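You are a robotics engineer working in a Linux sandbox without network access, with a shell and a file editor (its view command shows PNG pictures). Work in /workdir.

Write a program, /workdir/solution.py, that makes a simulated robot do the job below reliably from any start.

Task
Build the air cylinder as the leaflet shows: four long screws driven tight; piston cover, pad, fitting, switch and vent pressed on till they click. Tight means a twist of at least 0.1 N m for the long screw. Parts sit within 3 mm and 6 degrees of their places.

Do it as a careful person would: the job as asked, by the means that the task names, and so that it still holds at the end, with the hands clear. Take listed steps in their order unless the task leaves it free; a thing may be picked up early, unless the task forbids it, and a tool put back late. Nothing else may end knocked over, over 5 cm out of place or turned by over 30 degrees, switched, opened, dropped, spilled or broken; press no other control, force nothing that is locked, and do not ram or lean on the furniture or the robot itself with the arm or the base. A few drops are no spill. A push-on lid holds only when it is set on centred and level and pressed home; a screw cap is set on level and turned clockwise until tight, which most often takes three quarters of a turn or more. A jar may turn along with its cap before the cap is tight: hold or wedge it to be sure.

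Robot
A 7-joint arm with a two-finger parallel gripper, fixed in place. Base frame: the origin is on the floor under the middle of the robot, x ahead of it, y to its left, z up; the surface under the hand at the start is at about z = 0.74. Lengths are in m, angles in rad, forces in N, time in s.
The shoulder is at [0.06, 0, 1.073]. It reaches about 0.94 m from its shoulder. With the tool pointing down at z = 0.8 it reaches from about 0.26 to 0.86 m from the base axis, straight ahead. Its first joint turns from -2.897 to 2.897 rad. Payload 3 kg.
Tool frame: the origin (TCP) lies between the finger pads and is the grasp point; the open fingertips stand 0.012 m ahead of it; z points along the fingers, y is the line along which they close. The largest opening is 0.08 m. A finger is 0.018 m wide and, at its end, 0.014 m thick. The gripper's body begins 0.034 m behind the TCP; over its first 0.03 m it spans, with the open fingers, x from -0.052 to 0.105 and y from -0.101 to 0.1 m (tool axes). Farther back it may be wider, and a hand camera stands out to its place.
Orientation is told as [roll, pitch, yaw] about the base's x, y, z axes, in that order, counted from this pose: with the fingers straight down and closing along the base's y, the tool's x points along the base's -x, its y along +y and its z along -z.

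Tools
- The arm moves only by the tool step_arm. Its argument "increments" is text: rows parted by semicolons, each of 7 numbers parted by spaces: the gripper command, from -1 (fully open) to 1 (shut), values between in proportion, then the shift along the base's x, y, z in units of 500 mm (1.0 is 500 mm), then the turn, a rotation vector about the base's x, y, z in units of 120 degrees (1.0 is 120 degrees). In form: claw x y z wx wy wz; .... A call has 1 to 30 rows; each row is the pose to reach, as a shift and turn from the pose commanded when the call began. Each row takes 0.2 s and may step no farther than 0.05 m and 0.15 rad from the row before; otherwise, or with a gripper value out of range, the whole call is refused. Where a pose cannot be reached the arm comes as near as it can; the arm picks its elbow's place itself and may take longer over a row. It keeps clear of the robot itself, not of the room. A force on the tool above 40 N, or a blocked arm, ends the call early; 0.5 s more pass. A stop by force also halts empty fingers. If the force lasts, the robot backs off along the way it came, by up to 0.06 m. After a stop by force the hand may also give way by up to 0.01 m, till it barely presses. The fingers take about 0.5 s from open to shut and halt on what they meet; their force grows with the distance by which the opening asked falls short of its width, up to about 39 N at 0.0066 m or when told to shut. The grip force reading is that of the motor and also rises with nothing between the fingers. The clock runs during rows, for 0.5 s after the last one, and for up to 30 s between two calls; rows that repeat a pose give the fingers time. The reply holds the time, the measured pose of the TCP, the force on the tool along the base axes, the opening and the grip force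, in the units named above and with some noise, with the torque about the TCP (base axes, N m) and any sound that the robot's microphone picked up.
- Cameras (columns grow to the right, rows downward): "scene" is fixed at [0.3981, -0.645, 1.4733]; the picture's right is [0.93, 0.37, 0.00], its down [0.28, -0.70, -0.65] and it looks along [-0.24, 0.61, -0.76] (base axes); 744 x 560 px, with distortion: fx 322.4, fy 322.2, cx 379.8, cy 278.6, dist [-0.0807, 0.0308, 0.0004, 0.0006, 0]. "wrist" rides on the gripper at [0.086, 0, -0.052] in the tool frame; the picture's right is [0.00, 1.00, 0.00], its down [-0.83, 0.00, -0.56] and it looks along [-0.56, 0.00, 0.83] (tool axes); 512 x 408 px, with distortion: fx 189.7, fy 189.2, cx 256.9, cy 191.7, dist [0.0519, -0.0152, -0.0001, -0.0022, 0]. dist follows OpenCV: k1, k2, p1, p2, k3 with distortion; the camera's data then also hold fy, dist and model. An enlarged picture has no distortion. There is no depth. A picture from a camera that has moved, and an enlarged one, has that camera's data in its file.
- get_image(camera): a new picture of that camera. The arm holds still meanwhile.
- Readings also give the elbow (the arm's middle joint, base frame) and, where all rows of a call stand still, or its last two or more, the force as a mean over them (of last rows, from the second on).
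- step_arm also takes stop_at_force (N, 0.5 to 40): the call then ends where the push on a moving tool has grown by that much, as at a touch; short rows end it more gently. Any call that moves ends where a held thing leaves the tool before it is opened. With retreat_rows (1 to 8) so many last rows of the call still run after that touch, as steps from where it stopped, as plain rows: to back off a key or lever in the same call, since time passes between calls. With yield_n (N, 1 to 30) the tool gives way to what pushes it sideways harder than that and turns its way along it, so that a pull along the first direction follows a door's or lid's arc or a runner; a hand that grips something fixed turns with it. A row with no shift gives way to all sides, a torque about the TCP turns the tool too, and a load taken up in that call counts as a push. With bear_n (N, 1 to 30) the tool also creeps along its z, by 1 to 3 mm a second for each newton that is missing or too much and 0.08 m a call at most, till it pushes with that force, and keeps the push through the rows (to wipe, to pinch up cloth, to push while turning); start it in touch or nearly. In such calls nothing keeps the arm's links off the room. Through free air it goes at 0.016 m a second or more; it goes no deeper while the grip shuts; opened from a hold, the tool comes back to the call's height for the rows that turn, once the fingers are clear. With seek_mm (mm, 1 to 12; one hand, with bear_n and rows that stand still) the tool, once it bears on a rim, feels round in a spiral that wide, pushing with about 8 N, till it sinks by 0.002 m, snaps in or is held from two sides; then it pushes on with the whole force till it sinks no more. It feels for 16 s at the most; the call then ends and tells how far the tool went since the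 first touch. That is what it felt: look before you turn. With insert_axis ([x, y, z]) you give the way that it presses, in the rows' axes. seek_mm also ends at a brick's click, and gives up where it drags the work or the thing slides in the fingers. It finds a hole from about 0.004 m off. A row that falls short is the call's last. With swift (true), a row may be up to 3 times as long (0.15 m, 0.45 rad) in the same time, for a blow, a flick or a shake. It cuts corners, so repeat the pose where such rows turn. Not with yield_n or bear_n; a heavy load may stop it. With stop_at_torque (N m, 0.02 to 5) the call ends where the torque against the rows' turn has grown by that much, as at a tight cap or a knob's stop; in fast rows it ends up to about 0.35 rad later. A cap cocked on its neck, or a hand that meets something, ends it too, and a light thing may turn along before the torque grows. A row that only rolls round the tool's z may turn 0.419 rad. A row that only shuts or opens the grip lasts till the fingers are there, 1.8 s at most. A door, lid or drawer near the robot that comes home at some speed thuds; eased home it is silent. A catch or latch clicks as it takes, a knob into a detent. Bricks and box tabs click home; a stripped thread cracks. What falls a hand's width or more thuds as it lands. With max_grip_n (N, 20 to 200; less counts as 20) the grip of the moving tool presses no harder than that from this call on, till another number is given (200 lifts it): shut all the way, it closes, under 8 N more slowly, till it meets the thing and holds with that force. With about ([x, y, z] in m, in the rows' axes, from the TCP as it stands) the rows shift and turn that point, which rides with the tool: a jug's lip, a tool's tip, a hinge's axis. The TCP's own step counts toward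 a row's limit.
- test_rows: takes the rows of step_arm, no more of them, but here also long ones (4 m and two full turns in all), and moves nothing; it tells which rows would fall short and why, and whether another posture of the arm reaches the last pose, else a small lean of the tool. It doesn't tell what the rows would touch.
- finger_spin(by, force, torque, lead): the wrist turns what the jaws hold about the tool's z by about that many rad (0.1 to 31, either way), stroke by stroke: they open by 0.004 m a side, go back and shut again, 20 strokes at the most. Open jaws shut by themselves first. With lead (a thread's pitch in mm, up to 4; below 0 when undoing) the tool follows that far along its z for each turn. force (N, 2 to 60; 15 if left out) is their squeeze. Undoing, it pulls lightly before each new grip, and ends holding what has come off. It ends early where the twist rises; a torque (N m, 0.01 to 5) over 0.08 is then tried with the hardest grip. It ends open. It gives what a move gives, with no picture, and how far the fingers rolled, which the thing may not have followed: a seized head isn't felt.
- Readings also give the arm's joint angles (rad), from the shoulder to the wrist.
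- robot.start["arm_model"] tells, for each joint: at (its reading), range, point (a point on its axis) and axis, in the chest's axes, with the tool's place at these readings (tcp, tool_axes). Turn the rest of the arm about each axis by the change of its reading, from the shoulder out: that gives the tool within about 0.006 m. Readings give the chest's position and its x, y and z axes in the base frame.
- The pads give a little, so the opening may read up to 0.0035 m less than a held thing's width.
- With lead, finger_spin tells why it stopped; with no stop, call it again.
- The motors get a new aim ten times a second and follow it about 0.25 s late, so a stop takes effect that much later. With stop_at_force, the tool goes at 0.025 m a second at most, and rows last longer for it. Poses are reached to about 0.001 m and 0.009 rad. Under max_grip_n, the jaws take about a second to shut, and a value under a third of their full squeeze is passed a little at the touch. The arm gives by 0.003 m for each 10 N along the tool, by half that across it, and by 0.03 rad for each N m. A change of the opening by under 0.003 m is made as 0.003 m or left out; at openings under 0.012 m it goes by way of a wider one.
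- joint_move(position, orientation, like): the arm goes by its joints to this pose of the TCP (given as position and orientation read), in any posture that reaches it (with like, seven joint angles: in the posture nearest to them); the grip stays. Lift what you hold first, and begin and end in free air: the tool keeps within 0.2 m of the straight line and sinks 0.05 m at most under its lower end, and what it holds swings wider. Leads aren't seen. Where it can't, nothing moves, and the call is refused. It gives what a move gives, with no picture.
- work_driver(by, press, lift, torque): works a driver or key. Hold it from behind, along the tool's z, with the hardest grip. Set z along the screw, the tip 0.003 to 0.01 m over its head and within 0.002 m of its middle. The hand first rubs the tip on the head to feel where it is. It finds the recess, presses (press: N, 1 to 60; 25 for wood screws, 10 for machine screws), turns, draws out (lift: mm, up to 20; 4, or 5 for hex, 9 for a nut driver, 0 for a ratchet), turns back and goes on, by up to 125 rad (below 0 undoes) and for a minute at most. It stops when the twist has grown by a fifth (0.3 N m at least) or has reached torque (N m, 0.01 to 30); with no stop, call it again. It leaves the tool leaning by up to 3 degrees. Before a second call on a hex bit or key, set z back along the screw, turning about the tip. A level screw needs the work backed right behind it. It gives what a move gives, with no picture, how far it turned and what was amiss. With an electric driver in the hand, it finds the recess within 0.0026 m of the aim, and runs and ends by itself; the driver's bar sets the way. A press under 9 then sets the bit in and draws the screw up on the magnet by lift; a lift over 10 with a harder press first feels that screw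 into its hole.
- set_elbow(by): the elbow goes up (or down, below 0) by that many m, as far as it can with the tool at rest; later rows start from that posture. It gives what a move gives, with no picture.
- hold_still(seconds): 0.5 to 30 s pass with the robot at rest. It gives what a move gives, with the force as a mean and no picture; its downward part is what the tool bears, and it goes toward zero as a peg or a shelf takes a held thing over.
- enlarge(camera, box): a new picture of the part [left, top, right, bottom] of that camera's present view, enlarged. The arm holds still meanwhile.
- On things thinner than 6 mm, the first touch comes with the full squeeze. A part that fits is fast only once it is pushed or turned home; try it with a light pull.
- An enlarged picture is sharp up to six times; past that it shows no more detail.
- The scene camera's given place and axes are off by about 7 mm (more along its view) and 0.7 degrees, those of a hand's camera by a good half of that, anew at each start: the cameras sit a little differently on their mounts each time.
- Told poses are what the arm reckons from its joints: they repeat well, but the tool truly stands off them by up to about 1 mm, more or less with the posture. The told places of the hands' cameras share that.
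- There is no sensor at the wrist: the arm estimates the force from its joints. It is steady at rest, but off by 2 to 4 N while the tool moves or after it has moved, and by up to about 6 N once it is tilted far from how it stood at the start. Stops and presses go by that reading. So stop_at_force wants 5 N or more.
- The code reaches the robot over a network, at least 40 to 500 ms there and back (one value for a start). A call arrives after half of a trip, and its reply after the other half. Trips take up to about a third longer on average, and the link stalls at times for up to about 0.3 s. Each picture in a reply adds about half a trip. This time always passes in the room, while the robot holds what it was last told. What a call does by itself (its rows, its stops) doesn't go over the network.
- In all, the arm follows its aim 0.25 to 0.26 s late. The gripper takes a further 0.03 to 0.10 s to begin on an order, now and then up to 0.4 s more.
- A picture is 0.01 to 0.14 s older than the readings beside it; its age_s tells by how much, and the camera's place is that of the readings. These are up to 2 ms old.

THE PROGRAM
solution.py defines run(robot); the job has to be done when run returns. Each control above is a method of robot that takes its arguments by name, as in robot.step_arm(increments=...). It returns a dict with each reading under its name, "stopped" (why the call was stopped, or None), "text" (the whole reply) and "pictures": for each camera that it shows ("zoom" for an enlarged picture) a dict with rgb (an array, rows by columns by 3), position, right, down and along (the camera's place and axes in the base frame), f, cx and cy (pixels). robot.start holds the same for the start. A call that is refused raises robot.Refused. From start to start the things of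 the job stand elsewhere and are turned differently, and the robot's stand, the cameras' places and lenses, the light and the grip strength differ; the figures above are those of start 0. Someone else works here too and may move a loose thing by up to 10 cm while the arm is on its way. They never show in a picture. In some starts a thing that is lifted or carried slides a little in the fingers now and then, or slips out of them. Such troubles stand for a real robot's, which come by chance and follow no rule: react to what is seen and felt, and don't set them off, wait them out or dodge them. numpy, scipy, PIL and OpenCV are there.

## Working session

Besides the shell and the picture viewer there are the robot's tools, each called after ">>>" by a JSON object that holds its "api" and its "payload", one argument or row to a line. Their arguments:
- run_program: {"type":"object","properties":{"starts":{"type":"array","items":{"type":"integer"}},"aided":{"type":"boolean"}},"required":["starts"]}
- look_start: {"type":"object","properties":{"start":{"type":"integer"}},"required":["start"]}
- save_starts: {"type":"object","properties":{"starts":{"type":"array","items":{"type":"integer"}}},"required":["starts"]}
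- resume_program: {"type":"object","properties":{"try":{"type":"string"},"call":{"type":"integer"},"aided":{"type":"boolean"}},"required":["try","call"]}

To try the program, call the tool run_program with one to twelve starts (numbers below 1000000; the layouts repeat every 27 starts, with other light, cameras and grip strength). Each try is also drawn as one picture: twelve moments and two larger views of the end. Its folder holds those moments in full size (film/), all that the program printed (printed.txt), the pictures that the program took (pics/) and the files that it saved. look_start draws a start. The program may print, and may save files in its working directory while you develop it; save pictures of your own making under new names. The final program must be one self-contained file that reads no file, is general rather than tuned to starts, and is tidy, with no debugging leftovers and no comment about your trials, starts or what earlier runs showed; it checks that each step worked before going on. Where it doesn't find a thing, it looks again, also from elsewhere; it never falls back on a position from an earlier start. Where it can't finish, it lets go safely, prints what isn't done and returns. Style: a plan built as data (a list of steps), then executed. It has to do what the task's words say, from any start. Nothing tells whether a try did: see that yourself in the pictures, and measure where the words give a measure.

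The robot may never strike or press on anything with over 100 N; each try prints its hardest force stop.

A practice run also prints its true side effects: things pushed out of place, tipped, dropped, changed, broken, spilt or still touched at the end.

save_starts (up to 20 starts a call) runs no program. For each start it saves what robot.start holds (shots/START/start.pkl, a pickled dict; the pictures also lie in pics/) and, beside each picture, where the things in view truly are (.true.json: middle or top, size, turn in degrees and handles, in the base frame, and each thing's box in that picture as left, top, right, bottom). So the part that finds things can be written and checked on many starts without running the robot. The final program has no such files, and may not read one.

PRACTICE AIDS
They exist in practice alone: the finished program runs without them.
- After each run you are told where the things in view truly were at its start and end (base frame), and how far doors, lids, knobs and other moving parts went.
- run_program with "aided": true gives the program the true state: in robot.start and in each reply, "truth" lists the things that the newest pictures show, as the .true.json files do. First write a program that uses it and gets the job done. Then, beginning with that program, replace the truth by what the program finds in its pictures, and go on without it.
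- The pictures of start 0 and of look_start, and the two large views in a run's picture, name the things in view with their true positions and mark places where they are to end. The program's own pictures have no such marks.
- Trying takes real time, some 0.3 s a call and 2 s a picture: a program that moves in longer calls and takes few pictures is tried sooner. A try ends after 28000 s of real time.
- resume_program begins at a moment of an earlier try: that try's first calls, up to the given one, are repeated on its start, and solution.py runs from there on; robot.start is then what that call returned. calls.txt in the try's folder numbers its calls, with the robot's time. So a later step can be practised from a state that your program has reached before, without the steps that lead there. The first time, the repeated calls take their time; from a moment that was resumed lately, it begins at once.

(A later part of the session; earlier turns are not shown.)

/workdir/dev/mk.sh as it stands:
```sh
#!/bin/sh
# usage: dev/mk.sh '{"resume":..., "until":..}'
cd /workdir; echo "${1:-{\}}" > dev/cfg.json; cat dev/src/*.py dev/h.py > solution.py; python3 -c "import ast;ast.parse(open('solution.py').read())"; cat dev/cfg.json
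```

>>> {"api": "run_program", "payload": {
  "starts": [279,283,286,288,290,293,296,298,300,302,305,308]
}}

```text
start 279: the program ran to its end; ended at 978 s after 599 calls; force stops 0; side effects: none; picture: runs/049_start279/film.png
truly, at the start (base frame, m): piston rod middle [0.298, 0.433, 0.818], turned 166.0 degrees; piston seal middle [0.398, 0.182, 0.744], turned 67.0 degrees; magnet ring middle [0.119, 0.405, 0.744], turned 49.0 degrees; piston seal middle [0.187, 0.375, 0.744], turned 19.0 degrees; return spring middle [0.101, 0.475, 0.76], turned -69.0 degrees; bumper ring middle [0.48, 0.423, 0.744], turned 97.0 degrees; barrel gasket middle [0.299, 0.318, 0.758], turned -43.0 degrees; cylinder barrel middle [0.542, 0.382, 0.79], turned -153.0 degrees; front cap middle [0.437, 0.176, 0.753], turned 57.0 degrees; rod bush middle [0.653, 0.255, 0.751], turned -155.0 degrees; wiper ring middle [0.808, -0.132, 0.744], turned -72.0 degrees; piston cover middle [0.086, 0.551, 0.744], turned 71.0 degrees; stopper pad middle [0.618, -0.026, 0.751], turned -132.0 degrees; air fitting middle [0.174, 0.518, 0.748], turned 14.0 degrees; vent filter middle [0.203, 0.642, 0.748], turned 133.0 degrees; piston switch middle [0.38, 0.491, 0.775], turned -38.0 degrees
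truly, at the end (base frame, m): piston rod middle [0.47, 0.286, 0.852], turned 134.0 degrees; cylinder barrel middle [0.47, 0.286, 0.828], turned -148.0 degrees; front cap middle [0.481, 0.297, 0.884], turned -45.0 degrees; rod bush middle [0.47, 0.286, 0.89], turned -124.0 degrees; wiper ring middle [0.47, 0.286, 0.905], turned -22.0 degrees; stopper pad middle [0.47, 0.286, 0.93], turned -145.0 degrees; air fitting middle [0.507, 0.25, 0.781], turned -105.0 degrees; vent filter middle [0.503, 0.318, 0.906], turned 3.0 degrees; piston switch middle [0.435, 0.322, 0.787], turned -45.0 degrees; long screw middle [0.47, 0.257, 0.833], turned -43.0 degrees; long screw middle [0.441, 0.286, 0.833], turned -104.0 degrees; long screw middle [0.47, 0.316, 0.833], turned -48.0 degrees; long screw middle [0.5, 0.286, 0.833], turned -69.0 degrees; leaflet middle [0.653, 0.534, 0.873], turned -49.0 degrees; cap rest middle [0.534, 0.117, 0.746], turned -45.0 degrees; gasket rest middle [0.299, 0.318, 0.748], turned -43.0 degrees
While trying to put the wiper in its place: the wiper has gone astray.
While trying to put the wiper in its place: the hand cannot get at the wiper.
The air cylinder is built.

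start 283: the program ran to its end; ended at 919 s after 569 calls; force stops 0; side effects: none; picture: runs/049_start283/film.png
truly, at the start (base frame, m): piston rod middle [0.293, 0.468, 0.818], turned 32.0 degrees; piston seal middle [0.537, 0.091, 0.744], turned 116.0 degrees; magnet ring middle [0.207, 0.54, 0.744], turned 31.0 degrees; piston seal middle [0.385, 0.362, 0.744], turned 58.0 degrees; return spring middle [0.219, 0.468, 0.76], turned -128.0 degrees; bumper ring middle [0.254, 0.377, 0.744], turned 121.0 degrees; barrel gasket middle [0.395, 0.246, 0.758], turned -55.0 degrees; cylinder barrel middle [0.67, 0.311, 0.79], turned -172.0 degrees; front cap middle [0.477, 0.171, 0.752], turned -130.0 degrees; rod bush middle [0.774, 0.151, 0.751], turned -40.0 degrees; wiper ring middle [0.84, -0.138, 0.744], turned 92.0 degrees; piston cover middle [0.363, 0.65, 0.744], turned -148.0 degrees; stopper pad middle [0.867, -0.214, 0.751], turned 110.0 degrees; air fitting middle [0.32, 0.594, 0.748], turned -167.0 degrees; vent filter middle [0.344, 0.448, 0.748], turned -139.0 degrees; piston switch middle [0.489, 0.425, 0.775], turned -58.0 degrees
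truly, at the end (base frame, m): barrel gasket middle [0.576, 0.251, 0.776], turned -61.0 degrees; cylinder barrel middle [0.577, 0.251, 0.828], turned 157.0 degrees; front cap middle [0.587, 0.262, 0.884], turned -45.0 degrees; rod bush middle [0.577, 0.251, 0.89], turned 101.0 degrees; wiper ring middle [0.577, 0.251, 0.905], turned 28.0 degrees; stopper pad middle [0.577, 0.251, 0.93], turned 156.0 degrees; vent filter middle [0.609, 0.283, 0.906], turned 105.0 degrees; piston switch middle [0.541, 0.286, 0.787], turned 135.0 degrees; long screw middle [0.547, 0.251, 0.833], turned -90.0 degrees; long screw middle [0.576, 0.281, 0.833], turned -17.0 degrees; long screw middle [0.576, 0.221, 0.833], turned -43.0 degrees; long screw middle [0.606, 0.251, 0.833], turned -106.0 degrees; leaflet middle [0.749, 0.461, 0.873], turned -48.0 degrees; electric cross screwdriver middle [0.834, 0.057, 0.899], turned -42.0 degrees; cap rest middle [0.64, 0.081, 0.746], turned -45.0 degrees; gasket rest middle [0.395, 0.246, 0.748], turned -55.0 degrees
While trying to put the front cap in its place: there is no clear way for the arm.
While trying to put the front cap in its place: there is no clear way for the arm.
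While trying to put the front cap in its place: there is no clear way for the arm.
While trying to put the front cap in its place: there is no clear way for the arm.
While trying to put the front cap in its place: there is no clear way for the arm.
The air cylinder is built.

start 286: the program ran to its end; ended at 1017 s after 575 calls; force stops 0; side effects: none; picture: runs/049_start286/film.png
truly, at the start (base frame, m): piston rod middle [0.183, 0.658, 0.818], turned 30.0 degrees; piston seal middle [0.516, 0.493, 0.744], turned 154.0 degrees; magnet ring middle [0.424, 0.226, 0.744], turned -76.0 degrees; piston seal middle [0.271, 0.77, 0.744], turned 102.0 degrees; return spring middle [0.401, 0.592, 0.76], turned -93.0 degrees; bumper ring middle [0.405, 0.333, 0.744], turned -142.0 degrees; barrel gasket middle [0.371, 0.398, 0.758], turned -39.0 degrees; cylinder barrel middle [0.679, 0.257, 0.79], turned 116.0 degrees; front cap middle [0.632, 0.405, 0.752], turned 16.0 degrees; rod bush middle [0.615, 0.105, 0.751], turned -152.0 degrees; wiper ring middle [0.519, 0.242, 0.744], turned -180.0 degrees; piston cover middle [0.491, 0.57, 0.744], turned 141.0 degrees; stopper pad middle [0.788, -0.037, 0.751], turned 34.0 degrees; air fitting middle [0.147, 0.494, 0.748], turned 85.0 degrees; vent filter middle [0.452, 0.285, 0.748], turned 98.0 degrees; piston switch middle [0.344, 0.498, 0.775], turned -54.0 degrees
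truly, at the end (base frame, m): cylinder barrel middle [0.541, 0.357, 0.828], turned 111.0 degrees; front cap middle [0.552, 0.368, 0.884], turned -45.0 degrees; rod bush middle [0.541, 0.357, 0.89], turned -77.0 degrees; wiper ring middle [0.541, 0.357, 0.905], turned -163.0 degrees; stopper pad middle [0.541, 0.357, 0.93], turned 113.0 degrees; air fitting middle [0.578, 0.32, 0.781], turned -120.0 degrees; vent filter middle [0.573, 0.39, 0.906], turned 110.0 degrees; piston switch middle [0.506, 0.392, 0.787], turned -45.0 degrees; long screw middle [0.541, 0.387, 0.833], turned -45.0 degrees; long screw middle [0.571, 0.357, 0.833], turned -95.0 degrees; long screw middle [0.541, 0.327, 0.833], turned -30.0 degrees; long screw middle [0.511, 0.357, 0.833], turned -104.0 degrees; electric cross screwdriver middle [0.828, 0.224, 0.899], turned -60.0 degrees; leaflet middle [0.671, 0.636, 0.873], turned -47.0 degrees; gasket rest middle [0.371, 0.398, 0.748], turned -39.0 degrees; cap rest middle [0.605, 0.187, 0.746], turned -45.0 degrees
While trying to put the fitting in its place: things about the front cap are not where they were.
While trying to put the fitting in its place: things about the front cap are not where they were.
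While trying to put the piston cover in its place: the piston cover has gone astray.
While trying to put the front cap in its place: the front cap has gone astray.
The air cylinder is built.

start 288: the program ran to its end; ended at 854 s after 499 calls; force stops 0; side effects: ram barrel on the floor; picture: runs/049_start288/film.png
truly, at the start (base frame, m): piston rod middle [0.206, 0.455, 0.818], turned -21.0 degrees; piston seal middle [0.159, 0.562, 0.744], turned -164.0 degrees; magnet ring middle [0.398, 0.317, 0.744], turned 109.0 degrees; piston seal middle [0.193, 0.495, 0.744], turned 57.0 degrees; return spring middle [0.132, 0.62, 0.76], turned -54.0 degrees; bumper ring middle [0.23, 0.698, 0.744], turned -168.0 degrees; barrel gasket middle [0.349, 0.385, 0.758], turned -42.0 degrees; cylinder barrel middle [0.446, 0.269, 0.79], turned 136.0 degrees; front cap middle [0.637, 0.38, 0.755], turned -167.0 degrees; rod bush middle [0.629, 0.098, 0.751], turned 180.0 degrees; wiper ring middle [0.744, -0.004, 0.744], turned 145.0 degrees; piston cover middle [0.283, 0.427, 0.744], turned -141.0 degrees; stopper pad middle [0.886, 0.13, 0.751], turned 72.0 degrees; air fitting middle [0.405, 0.655, 0.748], turned 112.0 degrees; vent filter middle [0.256, 0.526, 0.748], turned 83.0 degrees; piston switch middle [0.379, 0.497, 0.775], turned -44.0 degrees
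truly, at the end (base frame, m): piston rod middle [0.541, 0.357, 0.852], turned -63.0 degrees; piston seal middle [0.541, 0.357, 0.793], turned 146.0 degrees; magnet ring middle [0.541, 0.357, 0.801], turned 172.0 degrees; piston seal middle [0.541, 0.357, 0.809], turned 47.0 degrees; return spring middle [0.541, 0.357, 0.841], turned -105.0 degrees; bumper ring middle [0.541, 0.357, 0.865], turned 146.0 degrees; barrel gasket middle [0.541, 0.357, 0.776], turned -94.0 degrees; front cap middle [0.096, 0.66, 0.752], turned 180.0 degrees; rod bush middle [0.629, 0.098, 0.751], turned 180.0 degrees; wiper ring middle [0.744, -0.004, 0.744], turned 145.0 degrees; piston cover middle [0.541, 0.357, 0.817], turned 142.0 degrees; stopper pad middle [0.886, 0.13, 0.751], turned 72.0 degrees; air fitting middle [0.578, 0.32, 0.781], turned -91.0 degrees; vent filter middle [0.503, 0.54, 0.748], turned 90.0 degrees; piston switch middle [0.506, 0.392, 0.787], turned -45.0 degrees; long screw middle [0.743, 0.17, 0.815], turned -48.0 degrees
While trying to put the seal in its place: things about the seal are not where they were.
While trying to put the seal in its place: the barrel has gone astray.
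Stopped: the barrel is not to be seen. Not done: put the barrel in its place; put the front cap in its place; put the long screw in its place; put the long screw in its place; put the long screw in its place; put the long screw in its place; drive a long screw tight; drive a long screw tight; drive a long screw tight; drive a long screw tight; put the electric driver back in its rack; put the bush in its place; put the wiper in its place; put the pad in its place; press the pad on till it clicks; put the vent in its place; press the vent on till it clicks.

start 290: the program ran to its end; ended at 879 s after 509 calls; force stops 0; side effects: none; picture: runs/049_start290/film.png
truly, at the start (base frame, m): piston rod middle [0.043, 0.673, 0.818], turned 12.0 degrees; piston seal middle [-0.245, 0.393, 0.744], turned 123.0 degrees; magnet ring middle [-0.021, 0.653, 0.744], turned -88.0 degrees; piston seal middle [-0.108, 0.727, 0.744], turned -62.0 degrees; return spring middle [0.069, 0.571, 0.76], turned 3.0 degrees; bumper ring middle [-0.049, 0.424, 0.744], turned -36.0 degrees; barrel gasket middle [0.093, 0.409, 0.758], turned -4.0 degrees; cylinder barrel middle [0.15, 0.655, 0.79], turned -3.0 degrees; front cap middle [0.229, 0.409, 0.752], turned -104.0 degrees; rod bush middle [0.387, 0.577, 0.751], turned -104.0 degrees; wiper ring middle [0.336, 0.446, 0.744], turned -11.0 degrees; piston cover middle [-0.119, 0.418, 0.744], turned -152.0 degrees; stopper pad middle [0.7, 0.399, 0.751], turned -105.0 degrees; air fitting middle [-0.259, 0.508, 0.748], turned -26.0 degrees; vent filter middle [0.116, 0.56, 0.748], turned 65.0 degrees; piston switch middle [-0.003, 0.547, 0.775], turned 1.0 degrees
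truly, at the end (base frame, m): piston rod middle [0.23, 0.535, 0.852], turned -4.0 degrees; barrel gasket middle [0.23, 0.535, 0.776], turned -14.0 degrees; cylinder barrel middle [0.23, 0.535, 0.828], turned -8.0 degrees; front cap middle [0.23, 0.551, 0.884], turned 0.0 degrees; rod bush middle [0.23, 0.535, 0.89], turned -71.0 degrees; wiper ring middle [0.23, 0.535, 0.905], turned 68.0 degrees; stopper pad middle [0.23, 0.535, 0.93], turned 13.0 degrees; air fitting middle [0.282, 0.535, 0.781], turned 55.0 degrees; vent filter middle [0.23, 0.581, 0.906], turned -140.0 degrees; piston switch middle [0.18, 0.535, 0.787], turned -180.0 degrees; long screw middle [0.209, 0.556, 0.833], turned 2.0 degrees; long screw middle [0.209, 0.514, 0.833], turned -49.0 degrees; long screw middle [0.251, 0.514, 0.833], turned 4.0 degrees; long screw middle [0.251, 0.556, 0.833], turned -42.0 degrees; leaflet middle [0.226, 0.847, 0.873], turned -2.0 degrees; electric cross screwdriver middle [0.529, 0.66, 0.899], turned -35.0 degrees
While trying to put the fitting in its place: things about the fitting are not where they were.
While trying to put the bush in its place: the bush has gone astray.
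The air cylinder is built.

start 293: the program ran to its end; ended at 806 s after 512 calls; force stops 0; side effects: none; picture: runs/049_start293/film.png
truly, at the start (base frame, m): piston rod middle [0.243, 0.755, 0.818], turned -130.0 degrees; piston seal middle [0.26, 0.49, 0.744], turned -74.0 degrees; magnet ring middle [0.138, 0.576, 0.744], turned -126.0 degrees; piston seal middle [0.427, 0.591, 0.744], turned 167.0 degrees; return spring middle [0.216, 0.597, 0.76], turned 122.0 degrees; bumper ring middle [0.343, 0.724, 0.744], turned -38.0 degrees; barrel gasket middle [0.167, 0.469, 0.758], turned -45.0 degrees; cylinder barrel middle [0.263, 0.382, 0.79], turned 36.0 degrees; front cap middle [0.369, 0.283, 0.752], turned -153.0 degrees; rod bush middle [0.731, 0.094, 0.751], turned 124.0 degrees; wiper ring middle [0.535, 0.341, 0.744], turned -150.0 degrees; piston cover middle [0.102, 0.508, 0.744], turned -149.0 degrees; stopper pad middle [0.527, 0.164, 0.751], turned 76.0 degrees; air fitting middle [0.523, 0.502, 0.748], turned -63.0 degrees; vent filter middle [0.551, 0.457, 0.748], turned -48.0 degrees; piston switch middle [0.294, 0.612, 0.775], turned -45.0 degrees
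truly, at the end (base frame, m): piston rod middle [0.399, 0.428, 0.852], turned -164.0 degrees; cylinder barrel middle [0.4, 0.428, 0.828], turned 18.0 degrees; front cap middle [0.411, 0.439, 0.884], turned -45.0 degrees; rod bush middle [0.4, 0.428, 0.89], turned -162.0 degrees; wiper ring middle [0.399, 0.428, 0.905], turned -67.0 degrees; stopper pad middle [0.399, 0.428, 0.93], turned 87.0 degrees; air fitting middle [0.436, 0.391, 0.781], turned -81.0 degrees; vent filter middle [0.432, 0.46, 0.906], turned 0.0 degrees; piston switch middle [0.364, 0.463, 0.787], turned -45.0 degrees; long screw middle [0.429, 0.428, 0.833], turned -104.0 degrees; long screw middle [0.4, 0.457, 0.833], turned -56.0 degrees; long screw middle [0.4, 0.398, 0.833], turned -71.0 degrees; long screw middle [0.37, 0.428, 0.833], turned -91.0 degrees; leaflet middle [0.619, 0.658, 0.873], turned -49.0 degrees; electric cross screwdriver middle [0.708, 0.293, 0.899], turned -19.0 degrees; cap rest middle [0.463, 0.258, 0.746], turned -45.0 degrees
The air cylinder is built.

start 296: the program ran to its end; ended at 861 s after 533 calls; force stops 0; side effects: none; picture: runs/049_start296/film.png
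truly, at the start (base frame, m): piston rod middle [0.202, 0.729, 0.753], turned -17.0 degrees; piston seal middle [0.104, 0.456, 0.744], turned 7.0 degrees; magnet ring middle [-0.313, 0.487, 0.744], turned -63.0 degrees; piston seal middle [0.003, 0.732, 0.744], turned -13.0 degrees; return spring middle [0.049, 0.612, 0.76], turned -113.0 degrees; bumper ring middle [-0.317, 0.658, 0.744], turned 62.0 degrees; barrel gasket middle [0.019, 0.495, 0.758], turned 13.0 degrees; cylinder barrel middle [0.157, 0.747, 0.79], turned -163.0 degrees; front cap middle [0.236, 0.492, 0.755], turned -2.0 degrees; rod bush middle [0.373, 0.616, 0.751], turned 173.0 degrees; wiper ring middle [0.413, 0.432, 0.744], turned -158.0 degrees; piston cover middle [-0.113, 0.47, 0.744], turned -88.0 degrees; stopper pad middle [0.548, 0.478, 0.751], turned -145.0 degrees; air fitting middle [-0.203, 0.518, 0.748], turned 1.0 degrees; vent filter middle [-0.236, 0.609, 0.748], turned -10.0 degrees; piston switch middle [-0.025, 0.64, 0.775], turned 0.0 degrees
truly, at the end (base frame, m): barrel gasket middle [0.18, 0.585, 0.776], turned -7.0 degrees; cylinder barrel middle [0.18, 0.585, 0.828], turned -144.0 degrees; front cap middle [0.18, 0.6, 0.884], turned 0.0 degrees; rod bush middle [0.18, 0.585, 0.89], turned 150.0 degrees; wiper ring middle [0.18, 0.585, 0.905], turned -107.0 degrees; stopper pad middle [0.18, 0.585, 0.93], turned -160.0 degrees; air fitting middle [0.232, 0.585, 0.781], turned 50.0 degrees; vent filter middle [0.18, 0.631, 0.906], turned 149.0 degrees; piston switch middle [0.13, 0.585, 0.787], turned -180.0 degrees; long screw middle [0.159, 0.564, 0.833], turned -34.0 degrees; long screw middle [0.159, 0.606, 0.833], turned -4.0 degrees; long screw middle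 [0.201, 0.564, 0.833], turned 2.0 degrees; long screw middle [0.201, 0.606, 0.833], turned -27.0 degrees; leaflet middle [0.201, 0.904, 0.873], turned 3.0 degrees; cap rest middle [0.345, 0.51, 0.746], turned 0.0 degrees; electric cross screwdriver middle [0.493, 0.738, 0.899], turned 4.0 degrees
While trying to put the bumper in its place: things about the bumper are not where they were.
While trying to put the bumper in its place: things about the bumper are not where they were.
The air cylinder is built.

start 298: the program ran to its end; ended at 880 s after 505 calls; force stops 0; side effects: none; picture: runs/049_start298/film.png
truly, at the start (base frame, m): piston rod middle [0.098, 0.759, 0.818], turned 143.0 degrees; piston seal middle [0.236, 0.459, 0.744], turned -65.0 degrees; magnet ring middle [0.436, 0.679, 0.744], turned -134.0 degrees; piston seal middle [-0.005, 0.74, 0.744], turned -111.0 degrees; return spring middle [0.159, 0.681, 0.76], turned 139.0 degrees; bumper ring middle [0.084, 0.669, 0.744], turned 0.0 degrees; barrel gasket middle [0.226, 0.575, 0.758], turned -71.0 degrees; cylinder barrel middle [0.553, 0.519, 0.79], turned -112.0 degrees; front cap middle [0.318, 0.407, 0.752], turned -35.0 degrees; rod bush middle [0.645, 0.203, 0.751], turned 38.0 degrees; wiper ring middle [0.366, 0.279, 0.744], turned -173.0 degrees; piston cover middle [0.151, 0.615, 0.744], turned 62.0 degrees; stopper pad middle [0.548, 0.225, 0.751], turned 2.0 degrees; air fitting middle [0.455, 0.591, 0.748], turned 136.0 degrees; vent filter middle [0.324, 0.594, 0.748], turned 127.0 degrees; piston switch middle [0.274, 0.709, 0.775], turned -75.0 degrees
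truly, at the end (base frame, m): piston rod middle [0.4, 0.499, 0.852], turned 116.0 degrees; cylinder barrel middle [0.4, 0.499, 0.828], turned -99.0 degrees; front cap middle [0.411, 0.509, 0.884], turned -45.0 degrees; rod bush middle [0.399, 0.499, 0.89], turned 42.0 degrees; wiper ring middle [0.4, 0.499, 0.905], turned -147.0 degrees; stopper pad middle [0.4, 0.499, 0.93], turned 22.0 degrees; air fitting middle [0.436, 0.462, 0.781], turned -119.0 degrees; vent filter middle [0.432, 0.531, 0.906], turned 2.0 degrees; piston switch middle [0.364, 0.534, 0.787], turned -45.0 degrees; long screw middle [0.429, 0.498, 0.833], turned -120.0 degrees; long screw middle [0.4, 0.469, 0.833], turned -35.0 degrees; long screw middle [0.4, 0.528, 0.833], turned -43.0 degrees; long screw middle [0.37, 0.498, 0.833], turned -93.0 degrees; leaflet middle [0.561, 0.761, 0.873], turned -45.0 degrees; electric cross screwdriver middle [0.729, 0.434, 0.899], turned -16.0 degrees; screw block middle [0.584, 0.376, 0.769], turned -46.0 degrees
While trying to put the seal in its place: things about the seal are not where they were.
The air cylinder is built.

start 300: the program ran to its end; ended at 946 s after 601 calls; force stops 0; side effects: none; picture: runs/049_start300/film.png
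truly, at the start (base frame, m): piston rod middle [0.748, 0.532, 0.754], turned -82.0 degrees; piston seal middle [0.627, 0.514, 0.744], turned -2.0 degrees; magnet ring middle [0.531, 0.14, 0.744], turned 76.0 degrees; piston seal middle [0.598, 0.341, 0.744], turned -105.0 degrees; return spring middle [0.531, 0.293, 0.76], turned -104.0 degrees; bumper ring middle [0.411, 0.35, 0.744], turned 113.0 degrees; barrel gasket middle [0.469, 0.231, 0.758], turned -57.0 degrees; cylinder barrel middle [0.614, 0.045, 0.79], turned -176.0 degrees; front cap middle [0.735, -0.076, 0.753], turned -148.0 degrees; rod bush middle [0.932, -0.165, 0.751], turned -6.0 degrees; piston cover middle [0.308, 0.321, 0.744], turned -21.0 degrees; stopper pad middle [0.837, -0.202, 0.751], turned 142.0 degrees; air fitting middle [0.274, 0.499, 0.748], turned -144.0 degrees; vent filter middle [0.361, 0.477, 0.748], turned -91.0 degrees; piston switch middle [0.499, 0.361, 0.775], turned -55.0 degrees; long screw middle [0.792, -0.01, 0.815], turned -44.0 degrees
truly, at the end (base frame, m): barrel gasket middle [0.647, 0.18, 0.776], turned -72.0 degrees; cylinder barrel middle [0.647, 0.18, 0.828], turned -166.0 degrees; front cap middle [0.658, 0.191, 0.884], turned -45.0 degrees; rod bush middle [0.647, 0.18, 0.89], turned 78.0 degrees; wiper ring middle [0.647, 0.18, 0.905], turned 30.0 degrees; stopper pad middle [0.647, 0.18, 0.93], turned 156.0 degrees; air fitting middle [0.684, 0.143, 0.781], turned 64.0 degrees; vent filter middle [0.68, 0.212, 0.906], turned 89.0 degrees; piston switch middle [0.612, 0.216, 0.787], turned 135.0 degrees; long screw middle [0.647, 0.21, 0.833], turned -45.0 degrees; long screw middle [0.617, 0.18, 0.833], turned -111.0 degrees; long screw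 middle [0.647, 0.15, 0.833], turned -56.0 degrees; long screw middle [0.677, 0.18, 0.833], turned -130.0 degrees; leaflet middle [0.895, 0.331, 0.873], turned -35.0 degrees; electric cross screwdriver middle [0.912, 0.012, 0.899], turned -44.0 degrees; cap rest middle [0.711, 0.01, 0.746], turned -45.0 degrees
The air cylinder is built.

start 302: the program ran to its end; ended at 987 s after 576 calls; force stops 1, the hardest at 40 N; side effects: none; picture: runs/049_start302/film.png
truly, at the start (base frame, m): piston rod middle [0.357, 0.463, 0.753], turned -104.0 degrees; piston seal middle [0.299, 0.421, 0.744], turned -166.0 degrees; magnet ring middle [0.462, 0.361, 0.744], turned 5.0 degrees; piston seal middle [0.242, 0.495, 0.744], turned -114.0 degrees; return spring middle [0.218, 0.6, 0.76], turned 139.0 degrees; bumper ring middle [0.431, 0.09, 0.744], turned 55.0 degrees; barrel gasket middle [0.392, 0.297, 0.758], turned -9.0 degrees; cylinder barrel middle [0.672, 0.265, 0.79], turned 19.0 degrees; front cap middle [0.627, 0.107, 0.758], turned -123.0 degrees; rod bush middle [0.471, 0.133, 0.751], turned -117.0 degrees; wiper ring middle [0.686, 0.161, 0.744], turned 109.0 degrees; piston cover middle [0.205, 0.351, 0.744], turned -132.0 degrees; stopper pad middle [0.935, -0.126, 0.751], turned 80.0 degrees; air fitting middle [0.335, 0.6, 0.748], turned -26.0 degrees; vent filter middle [0.191, 0.436, 0.748], turned 109.0 degrees; piston switch middle [0.502, 0.438, 0.775], turned -44.0 degrees
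truly, at the end (base frame, m): piston rod middle [0.541, 0.215, 0.852], turned -26.0 degrees; barrel gasket middle [0.541, 0.216, 0.776], turned -21.0 degrees; cylinder barrel middle [0.54, 0.215, 0.828], turned 23.0 degrees; front cap middle [0.552, 0.226, 0.884], turned -45.0 degrees; rod bush middle [0.541, 0.216, 0.89], turned -90.0 degrees; wiper ring middle [0.541, 0.216, 0.905], turned 140.0 degrees; stopper pad middle [0.541, 0.215, 0.93], turned -66.0 degrees; air fitting middle [0.578, 0.179, 0.781], turned -119.0 degrees; vent filter middle [0.573, 0.248, 0.906], turned 19.0 degrees; piston switch middle [0.506, 0.251, 0.787], turned -45.0 degrees; long screw middle [0.541, 0.245, 0.833], turned 3.0 degrees; long screw middle [0.511, 0.216, 0.833], turned -60.0 degrees; long screw middle [0.541, 0.186, 0.833], turned -11.0 degrees; long screw middle [0.571, 0.216, 0.833], turned -60.0 degrees; leaflet middle [0.676, 0.479, 0.873], turned -46.0 degrees; gasket rest middle [0.392, 0.297, 0.748], turned -9.0 degrees
The air cylinder is built.

start 305: the program ran to its end; ended at 807 s after 499 calls; force stops 0; side effects: none; picture: runs/049_start305/film.png
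truly, at the start (base frame, m): piston rod middle [0.456, 0.575, 0.818], turned -148.0 degrees; piston seal middle [0.391, 0.544, 0.744], turned -60.0 degrees; magnet ring middle [0.069, 0.686, 0.744], turned -33.0 degrees; piston seal middle [0.162, 0.571, 0.744], turned -178.0 degrees; return spring middle [0.068, 0.793, 0.76], turned 65.0 degrees; bumper ring middle [0.207, 0.629, 0.744], turned -108.0 degrees; barrel gasket middle [0.301, 0.507, 0.758], turned -47.0 degrees; cylinder barrel middle [0.544, 0.53, 0.79], turned -48.0 degrees; front cap middle [0.393, 0.344, 0.752], turned 172.0 degrees; rod bush middle [0.538, 0.146, 0.751], turned -37.0 degrees; wiper ring middle [0.59, 0.445, 0.744], turned -60.0 degrees; piston cover middle [0.123, 0.724, 0.744], turned -75.0 degrees; stopper pad middle [0.731, 0.01, 0.751], turned 69.0 degrees; air fitting middle [0.246, 0.591, 0.748], turned -126.0 degrees; vent filter middle [0.192, 0.551, 0.748], turned -99.0 degrees; piston switch middle [0.364, 0.633, 0.775], turned -55.0 degrees
truly, at the end (base frame, m): piston rod middle [0.471, 0.428, 0.852], turned -159.0 degrees; cylinder barrel middle [0.47, 0.428, 0.828], turned -51.0 degrees; front cap middle [0.481, 0.438, 0.884], turned -45.0 degrees; rod bush middle [0.471, 0.428, 0.89], turned -27.0 degrees; wiper ring middle [0.471, 0.428, 0.905], turned -55.0 degrees; stopper pad middle [0.471, 0.428, 0.93], turned 124.0 degrees; air fitting middle [0.507, 0.391, 0.781], turned -106.0 degrees; vent filter middle [0.503, 0.46, 0.906], turned -16.0 degrees; piston switch middle [0.435, 0.463, 0.787], turned -45.0 degrees; long screw middle [0.5, 0.428, 0.833], turned -125.0 degrees; long screw middle [0.47, 0.398, 0.833], turned -164.0 degrees; long screw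 middle [0.441, 0.428, 0.833], turned -106.0 degrees; long screw middle [0.47, 0.457, 0.833], turned -73.0 degrees; electric cross screwdriver middle [0.718, 0.279, 0.899], turned -53.0 degrees; leaflet middle [0.687, 0.645, 0.873], turned -55.0 degrees; way bar (green end pushed in: it drives in; red: o middle [0.714, 0.275, 0.849], slid to 0.005 (shut -0.005, open 0.005)
truly, parts that move: way bar (green end pushed in: it drives in; red: o slides from -5 (shut) to 5 (open) mm: 5 at the start, 5 to 5 on the way, 5 at the end
While trying to put the fitting in its place: things about the fitting are not where they were.
The air cylinder is built.

start 308: the program ran to its end; ended at 785 s after 516 calls; force stops 0; side effects: none; picture: runs/049_start308/film.png
truly, at the start (base frame, m): piston rod middle [0.103, 0.802, 0.818], turned -97.0 degrees; piston seal middle [-0.006, 0.666, 0.744], turned -165.0 degrees; magnet ring middle [0.223, 0.366, 0.744], turned -50.0 degrees; piston seal middle [0.129, 0.636, 0.744], turned 170.0 degrees; return spring middle [0.36, 0.651, 0.76], turned -117.0 degrees; bumper ring middle [0.037, 0.577, 0.744], turned 119.0 degrees; barrel gasket middle [0.201, 0.526, 0.758], turned -16.0 degrees; cylinder barrel middle [0.386, 0.575, 0.79], turned -145.0 degrees; front cap middle [0.365, 0.322, 0.752], turned 75.0 degrees; rod bush middle [0.28, 0.391, 0.751], turned 71.0 degrees; wiper ring middle [0.465, 0.165, 0.744], turned -60.0 degrees; piston cover middle [0.296, 0.756, 0.744], turned -128.0 degrees; stopper pad middle [0.762, 0.127, 0.751], turned -74.0 degrees; air fitting middle [0.118, 0.61, 0.75], turned 169.0 degrees; vent filter middle [0.48, 0.47, 0.748], turned -133.0 degrees; piston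 switch middle [0.279, 0.603, 0.775], turned -54.0 degrees
truly, at the end (base frame, m): piston rod middle [0.4, 0.428, 0.852], turned -138.0 degrees; cylinder barrel middle [0.399, 0.428, 0.828], turned -160.0 degrees; front cap middle [0.41, 0.438, 0.884], turned -45.0 degrees; rod bush middle [0.4, 0.428, 0.89], turned 63.0 degrees; wiper ring middle [0.4, 0.428, 0.905], turned -76.0 degrees; stopper pad middle [0.4, 0.428, 0.93], turned -114.0 degrees; air fitting middle [0.436, 0.391, 0.781], turned -61.0 degrees; vent filter middle [0.432, 0.46, 0.906], turned -1.0 degrees; piston switch middle [0.364, 0.463, 0.787], turned -46.0 degrees; long screw middle [0.37, 0.428, 0.833], turned -97.0 degrees; long screw middle [0.4, 0.398, 0.833], turned -80.0 degrees; long screw middle [0.4, 0.457, 0.833], turned -90.0 degrees; long screw middle [0.429, 0.428, 0.833], turned -131.0 degrees; electric cross screwdriver middle [0.693, 0.322, 0.899], turned -44.0 degrees; leaflet middle [0.654, 0.634, 0.873], turned -43.0 degrees; way bar (green end pushed in: it drives in; red: o middle [0.69, 0.319, 0.848], slid to 0.005 (shut -0.005, open 0.005)
truly, parts that move: way bar (green end pushed in: it drives in; red: o slides from -5 (shut) to 5 (open) mm: 5 at the start, 5 to 5 on the way, 5 at the end
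While trying to put the fitting in its place: things about the fitting are not where they were.
While trying to put the piston cover in its place: things about the piston cover are not where they were.
The air cylinder is built.
```

View /workdir/runs/049_start288/film.png

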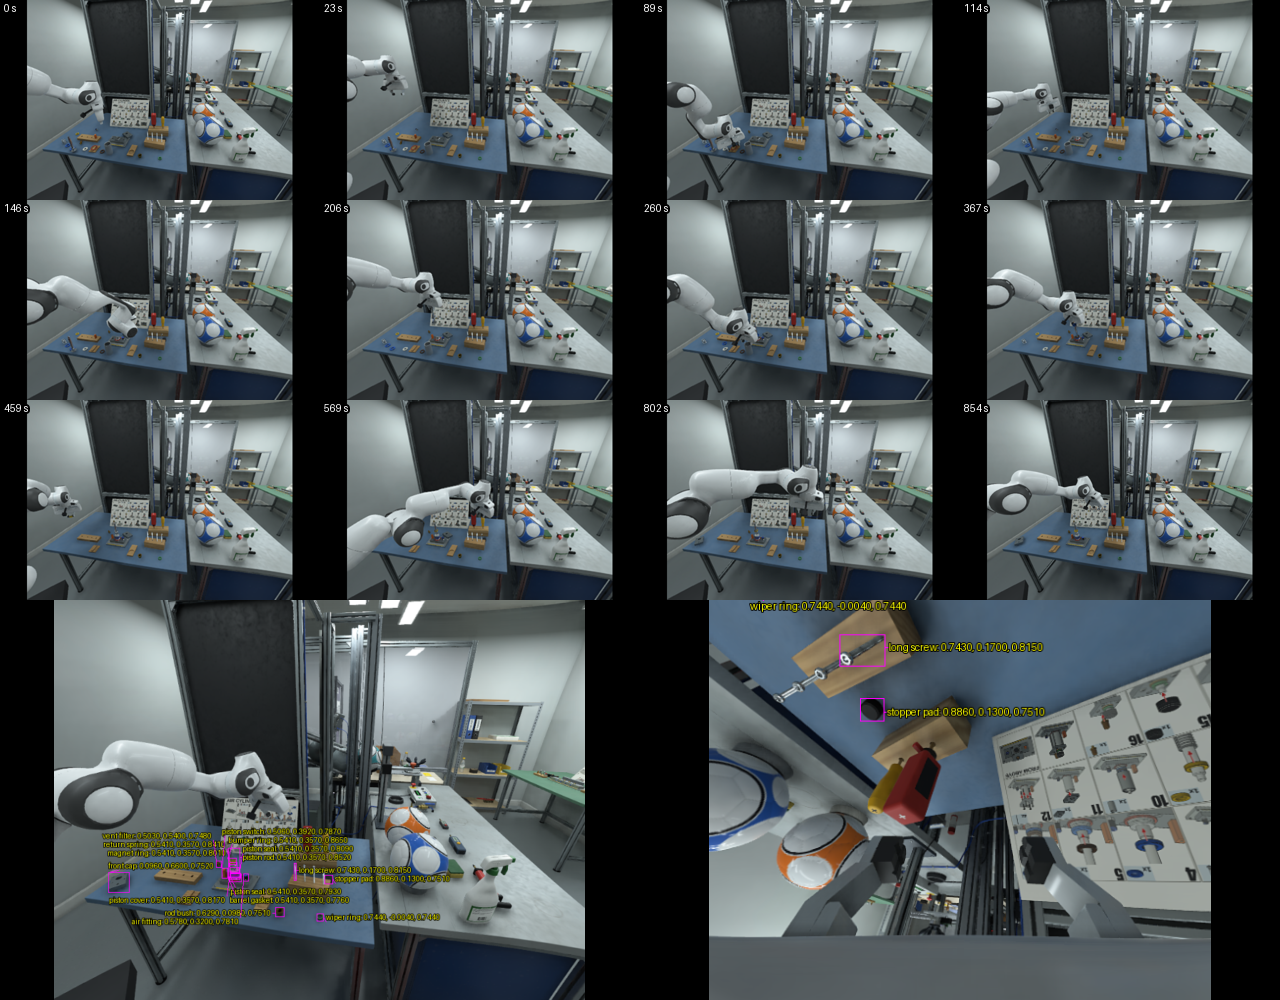

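```bash
cd /workdir; ls runs/049_start288 runs/049_start288/film; ls runs/049_start288/pics | wc -l; ls runs/049_start288/pics | head; awk '{printf "%s:%s:%s ", $1,$2,substr($4,1,1)} NR%12==0{print ""}' runs/049_start288/calls.txt | head -30
```

```text
runs/049_start288:
calls.txt
film
film.png
pics
printed.txt
solution.py

runs/049_start288/film:
00_0s.png
01_23s.png
02_89s.png
03_114s.png
04_146s.png
05_206s.png
06_260s.png
07_367s.png
08_459s.png
09_569s.png
10_802s.png
11_854s.png
372
000_scene.json
000_scene.png
000_wrist.json
000_wrist.png
002_zoom.json
002_zoom.png
005_zoom.json
005_zoom.png
007_zoom.json
007_zoom.png
1:2.5:j 2:2.7:e 3:6.3:j 4:6.5:e 5:9.2:j 6:9.4:e 7:11.8:j 8:12.1:e 9:15.4:j 10:15.7:e 11:17.2:j 12:17.4:e 
13:18.9:j 14:19.1:e 15:20.8:j 16:21.0:e 17:23.4:j 18:23.6:e 19:24.9:j 20:25.1:e 21:58.0:j 22:58.2:e 23:60.3:s 24:60.6:e 
25:62.4:s 26:63.9:s 27:65.1:s 28:67.4:s 29:69.5:j 30:71.4:s 31:73.1:s 32:74.2:s 33:75.8:s 34:76.0:e 35:80.5:s 36:83.1:j 
37:83.3:e 38:85.7:s 39:85.9:e 40:87.5:s 41:88.8:s 42:90.5:s 43:92.6:s 44:95.1:j 45:96.7:s 46:97.0:e 47:99.5:s 48:99.7:e 
49:101.0:s 50:102.2:s 51:103.3:s 52:104.8:s 53:105.0:e 54:107.8:s 55:110.1:j 56:112.5:j 57:113.8:s 58:114.0:e 59:116.2:s 60:116.5:e 
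61:119.6:s 62:121.1:s 63:122.2:s 64:124.5:s 65:125.7:s 66:128.3:j 67:130.7:j 68:133.4:s 69:133.6:e 70:136.4:s 71:136.6:e 72:138.8:s 
73:140.0:s 74:141.4:s 75:142.9:s 76:143.2:e 77:145.8:s 78:148.9:j 79:150.6:s 80:152.5:s 81:153.4:s 82:154.5:s 83:155.4:s 84:156.4:s 
85:157.9:s 86:159.2:s 87:161.6:j 88:161.8:e 89:163.6:s 90:163.8:e 91:165.4:s 92:167.1:s 93:168.2:s 94:170.5:s 95:171.8:j 96:173.5:s 
97:173.8:e 98:175.7:s 99:175.9:e 100:177.2:s 101:178.5:s 102:179.6:s 103:181.2:s 104:181.4:e 105:183.0:s 106:185.6:j 107:187.1:s 108:189.1:s 
109:190.6:s 110:191.8:s 111:193.7:j 112:193.9:e 113:196.0:s 114:196.2:e 115:197.6:s 116:199.9:s 117:201.1:s 118:203.4:s 119:206.0:j 120:208.3:s 
121:208.5:e 122:210.5:s 123:210.7:e 124:212.1:s 125:213.5:s 126:214.9:s 127:216.5:s 128:216.7:e 129:219.2:j 130:219.4:e 131:221.8:s 132:222.0:e 
133:224.0:s 134:226.2:j 135:226.4:e 136:228.2:j 137:228.4:e 138:231.7:j 139:231.9:e 140:234.1:s 141:234.3:e 142:235.9:s 143:237.3:s 144:239.1:s 
145:241.4:s 146:243.6:j 147:243.8:e 148:246.4:s 149:246.6:e 150:248.0:s 151:249.8:s 152:250.9:s 153:252.4:s 154:252.6:e 155:253.2:e 156:256.4:j 
157:256.6:e 158:258.2:s 159:258.4:e 160:260.0:s 161:261.5:s 162:263.1:s 163:265.8:s 164:267.8:j 165:268.0:e 166:269.8:j 167:270.0:e 168:276.3:j 
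169:276.5:e 170:278.1:j 171:278.3:e 172:284.1:j 173:284.4:e 174:286.0:j 175:286.2:e 176:291.7:j 177:291.9:e 178:293.7:j 179:293.9:e 180:297.8:j 
181:298.0:e 182:299.7:j 183:299.9:e 184:305.4:j 185:305.7:e 186:306.3:e 187:311.3:j 188:312.6:s 189:319.4:s 190:321.5:s 191:322.5:s 192:325.7:j 
193:325.9:e 194:330.0:j 195:330.2:e 196:332.1:s 197:332.4:e 198:334.0:s 199:335.3:s 200:336.5:s 201:338.8:s 202:341.4:j 203:341.6:e 204:344.2:s 
205:344.4:e 206:346.9:s 207:348.0:s 208:349.5:s 209:349.7:e 210:352.0:j 211:352.2:e 212:354.3:s 213:354.6:e 214:356.0:s 215:357.4:s 216:358.5:s 
217:360.8:s 218:362.8:j 219:363.0:e 220:365.6:s 221:365.9:e 222:367.3:s 223:369.0:s 224:370.2:s 225:371.7:s 226:371.9:e 227:374.9:j 228:375.1:e 
229:377.0:s 230:377.2:e 231:378.9:s 232:380.2:s 233:381.3:s 234:383.7:s 235:385.8:j 236:386.1:e 237:388.8:s 238:389.0:e 239:390.4:s 240:392.1:s 
241:393.3:s 242:394.8:s 243:395.0:e 244:397.1:s 245:400.3:j 246:403.8:s 247:405.5:s 248:406.4:s 249:407.3:s 250:408.2:s 251:410.2:s 252:411.8:s 
253:415.1:j 254:416.2:s 255:416.4:e 256:418.5:s 257:418.7:e 258:421.3:s 259:423.2:s 260:424.3:s 261:426.6:s 262:428.8:j 263:429.0:e 264:434.0:s 
265:434.2:e 266:438.5:s 267:441.4:s 268:442.6:s 269:444.1:s 270:444.3:e 271:449.7:j 272:449.9:e 273:452.5:s 274:452.8:e 275:454.4:s 276:455.7:s 
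277:456.9:s 278:459.2:s 279:462.0:j 280:462.2:e 281:465.8:s 282:466.0:e 283:467.6:s 284:469.7:s 285:471.2:s 286:472.7:s 287:473.0:e 288:476.1:j 
289:476.3:e 290:477.9:j 291:478.1:e 292:480.2:j 293:480.4:e 294:482.1:j 295:482.3:e 296:484.6:j 297:484.9:e 298:486.9:j 299:487.1:e 300:503.0:j 
301:503.2:e 302:504.8:j 303:505.0:e 304:509.4:j 305:509.7:e 306:511.4:j 307:511.6:e 308:516.5:j 309:516.8:e 310:518.3:j 311:518.5:e 312:523.7:j 
313:524.0:e 314:526.4:j 315:526.6:e 316:531.2:j 317:531.4:e 318:533.2:j 319:533.4:e 320:535.0:j 321:535.2:e 322:536.9:j 323:537.1:e 324:539.2:j 
325:539.4:e 326:541.2:j 327:541.5:e 328:555.9:j 329:556.1:e 330:557.6:j 331:557.8:e 332:562.0:j 333:562.2:e 334:564.5:j 335:564.8:e 336:569.3:j 
337:569.5:e 338:571.1:j 339:571.3:e 340:575.5:j 341:575.7:e 342:577.4:j 343:577.5:e 344:582.5:j 345:582.7:e 346:584.3:j 347:584.5:e 348:587.2:j 
349:587.4:e 350:589.4:j 351:589.6:e 352:591.8:j 353:592.0:e 354:594.8:j 355:595.0:e 356:609.7:j 357:609.9:e 358:611.4:j 359:611.7:e 360:616.2:j 
```

```bash
cd /workdir; dev/mk.sh '{}'
```

```text
{}
```

>>> {"api": "run_program", "payload": {
  "starts": [283,302,279]
}}

```text
start 283: the program ran to its end; ended at 1003 s after 606 calls; force stops 0; side effects: none; picture: runs/050_start283/film.png
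truly, at the start (base frame, m): piston rod middle [0.293, 0.468, 0.818], turned 32.0 degrees; piston seal middle [0.537, 0.091, 0.744], turned 116.0 degrees; magnet ring middle [0.207, 0.54, 0.744], turned 31.0 degrees; piston seal middle [0.385, 0.362, 0.744], turned 58.0 degrees; return spring middle [0.219, 0.468, 0.76], turned -128.0 degrees; bumper ring middle [0.254, 0.377, 0.744], turned 121.0 degrees; barrel gasket middle [0.395, 0.246, 0.758], turned -55.0 degrees; cylinder barrel middle [0.67, 0.311, 0.79], turned -172.0 degrees; front cap middle [0.477, 0.171, 0.752], turned -130.0 degrees; rod bush middle [0.774, 0.151, 0.751], turned -40.0 degrees; wiper ring middle [0.84, -0.138, 0.744], turned 92.0 degrees; piston cover middle [0.363, 0.65, 0.744], turned -148.0 degrees; stopper pad middle [0.867, -0.214, 0.751], turned 110.0 degrees; air fitting middle [0.32, 0.594, 0.748], turned -167.0 degrees; vent filter middle [0.344, 0.448, 0.748], turned -139.0 degrees; piston switch middle [0.489, 0.425, 0.775], turned -58.0 degrees
truly, at the end (base frame, m): barrel gasket middle [0.576, 0.251, 0.776], turned -61.0 degrees; cylinder barrel middle [0.577, 0.251, 0.828], turned 158.0 degrees; front cap middle [0.587, 0.262, 0.884], turned -45.0 degrees; rod bush middle [0.577, 0.251, 0.89], turned 99.0 degrees; wiper ring middle [0.577, 0.251, 0.905], turned 57.0 degrees; stopper pad middle [0.576, 0.251, 0.93], turned 155.0 degrees; vent filter middle [0.609, 0.283, 0.906], turned 108.0 degrees; piston switch middle [0.541, 0.286, 0.787], turned 135.0 degrees; long screw middle [0.547, 0.251, 0.833], turned -88.0 degrees; long screw middle [0.576, 0.281, 0.833], turned -17.0 degrees; long screw middle [0.576, 0.221, 0.833], turned -31.0 degrees; long screw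 middle [0.606, 0.251, 0.833], turned -102.0 degrees; leaflet middle [0.749, 0.461, 0.873], turned -48.0 degrees; electric cross screwdriver middle [0.833, 0.056, 0.899], turned -42.0 degrees; cap rest middle [0.64, 0.081, 0.746], turned -45.0 degrees; gasket rest middle [0.395, 0.246, 0.748], turned -55.0 degrees
While trying to put the front cap in its place: there is no clear way for the arm.
While trying to put the front cap in its place: there is no clear way for the arm.
While trying to put the front cap in its place: there is no clear way for the arm.
While trying to put the front cap in its place: there is no clear way for the arm.
While trying to put the front cap in its place: there is no clear way for the arm.
While trying to put the front cap in its place: there is no clear way for the arm.
While trying to put the front cap in its place: there is no clear way for the arm.
While trying to put the front cap in its place: there is no clear way for the arm.
real 2015 s {'joint_move': [67.0, 264.0], 'enlarge': [149.0, 202.0], 'step_arm': [390.0, 1385.0]} cpu 146

start 302: the program ran to its end; ended at 941 s after 551 calls; force stops 1, the hardest at 40 N; side effects: none; picture: runs/050_start302/film.png
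truly, at the start (base frame, m): piston rod middle [0.357, 0.463, 0.753], turned -104.0 degrees; piston seal middle [0.299, 0.421, 0.744], turned -166.0 degrees; magnet ring middle [0.462, 0.361, 0.744], turned 5.0 degrees; piston seal middle [0.242, 0.495, 0.744], turned -114.0 degrees; return spring middle [0.218, 0.6, 0.76], turned 139.0 degrees; bumper ring middle [0.431, 0.09, 0.744], turned 55.0 degrees; barrel gasket middle [0.392, 0.297, 0.758], turned -9.0 degrees; cylinder barrel middle [0.672, 0.265, 0.79], turned 19.0 degrees; front cap middle [0.627, 0.107, 0.758], turned -123.0 degrees; rod bush middle [0.471, 0.133, 0.751], turned -117.0 degrees; wiper ring middle [0.686, 0.161, 0.744], turned 109.0 degrees; piston cover middle [0.205, 0.351, 0.744], turned -132.0 degrees; stopper pad middle [0.935, -0.126, 0.751], turned 80.0 degrees; air fitting middle [0.335, 0.6, 0.748], turned -26.0 degrees; vent filter middle [0.191, 0.436, 0.748], turned 109.0 degrees; piston switch middle [0.502, 0.438, 0.775], turned -44.0 degrees
truly, at the end (base frame, m): piston rod middle [0.541, 0.216, 0.852], turned -26.0 degrees; barrel gasket middle [0.542, 0.215, 0.776], turned -21.0 degrees; cylinder barrel middle [0.541, 0.215, 0.828], turned 23.0 degrees; front cap middle [0.552, 0.226, 0.884], turned -45.0 degrees; rod bush middle [0.541, 0.216, 0.89], turned -88.0 degrees; wiper ring middle [0.541, 0.216, 0.905], turned 139.0 degrees; stopper pad middle [0.541, 0.216, 0.93], turned -65.0 degrees; air fitting middle [0.578, 0.179, 0.781], turned -122.0 degrees; vent filter middle [0.574, 0.248, 0.906], turned 17.0 degrees; piston switch middle [0.506, 0.251, 0.787], turned -45.0 degrees; long screw middle [0.541, 0.245, 0.833], turned 4.0 degrees; long screw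 middle [0.511, 0.216, 0.833], turned -70.0 degrees; long screw middle [0.541, 0.186, 0.833], turned -2.0 degrees; long screw middle [0.571, 0.216, 0.833], turned -60.0 degrees; leaflet middle [0.676, 0.479, 0.873], turned -46.0 degrees; gasket rest middle [0.392, 0.297, 0.748], turned -9.0 degrees
real 1843 s {'joint_move': [68.0, 268.0], 'enlarge': [134.0, 187.0], 'step_arm': [349.0, 1225.0]} cpu 145

start 279: the program ran to its end; ended at 899 s after 527 calls; force stops 0; side effects: none; picture: runs/050_start279/film.png
truly, at the start (base frame, m): piston rod middle [0.298, 0.433, 0.818], turned 166.0 degrees; piston seal middle [0.398, 0.182, 0.744], turned 67.0 degrees; magnet ring middle [0.119, 0.405, 0.744], turned 49.0 degrees; piston seal middle [0.187, 0.375, 0.744], turned 19.0 degrees; return spring middle [0.101, 0.475, 0.76], turned -69.0 degrees; bumper ring middle [0.48, 0.423, 0.744], turned 97.0 degrees; barrel gasket middle [0.299, 0.318, 0.758], turned -43.0 degrees; cylinder barrel middle [0.542, 0.382, 0.79], turned -153.0 degrees; front cap middle [0.437, 0.176, 0.753], turned 57.0 degrees; rod bush middle [0.653, 0.255, 0.751], turned -155.0 degrees; wiper ring middle [0.808, -0.132, 0.744], turned -72.0 degrees; piston cover middle [0.086, 0.551, 0.744], turned 71.0 degrees; stopper pad middle [0.618, -0.026, 0.751], turned -132.0 degrees; air fitting middle [0.174, 0.518, 0.748], turned 14.0 degrees; vent filter middle [0.203, 0.642, 0.748], turned 133.0 degrees; piston switch middle [0.38, 0.491, 0.775], turned -38.0 degrees
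truly, at the end (base frame, m): piston rod middle [0.47, 0.286, 0.852], turned 135.0 degrees; cylinder barrel middle [0.47, 0.286, 0.828], turned -147.0 degrees; front cap middle [0.481, 0.297, 0.884], turned -46.0 degrees; rod bush middle [0.47, 0.286, 0.89], turned -113.0 degrees; wiper ring middle [0.47, 0.286, 0.905], turned -28.0 degrees; stopper pad middle [0.47, 0.286, 0.93], turned -144.0 degrees; air fitting middle [0.507, 0.25, 0.781], turned -111.0 degrees; vent filter middle [0.503, 0.318, 0.906], turned -7.0 degrees; piston switch middle [0.435, 0.322, 0.787], turned 134.0 degrees; long screw middle [0.47, 0.257, 0.833], turned -38.0 degrees; long screw middle [0.441, 0.286, 0.833], turned -92.0 degrees; long screw middle [0.47, 0.316, 0.833], turned -35.0 degrees; long screw middle [0.5, 0.286, 0.833], turned -67.0 degrees; leaflet middle [0.653, 0.534, 0.873], turned -49.0 degrees; cap rest middle [0.534, 0.117, 0.746], turned -45.0 degrees; gasket rest middle [0.299, 0.318, 0.748], turned -43.0 degrees
While trying to put the front cap in its place: things about the front cap are not where they were.
real 1907 s {'joint_move': [68.0, 253.0], 'enlarge': [131.0, 166.0], 'step_arm': [328.0, 1316.0]} cpu 153
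```

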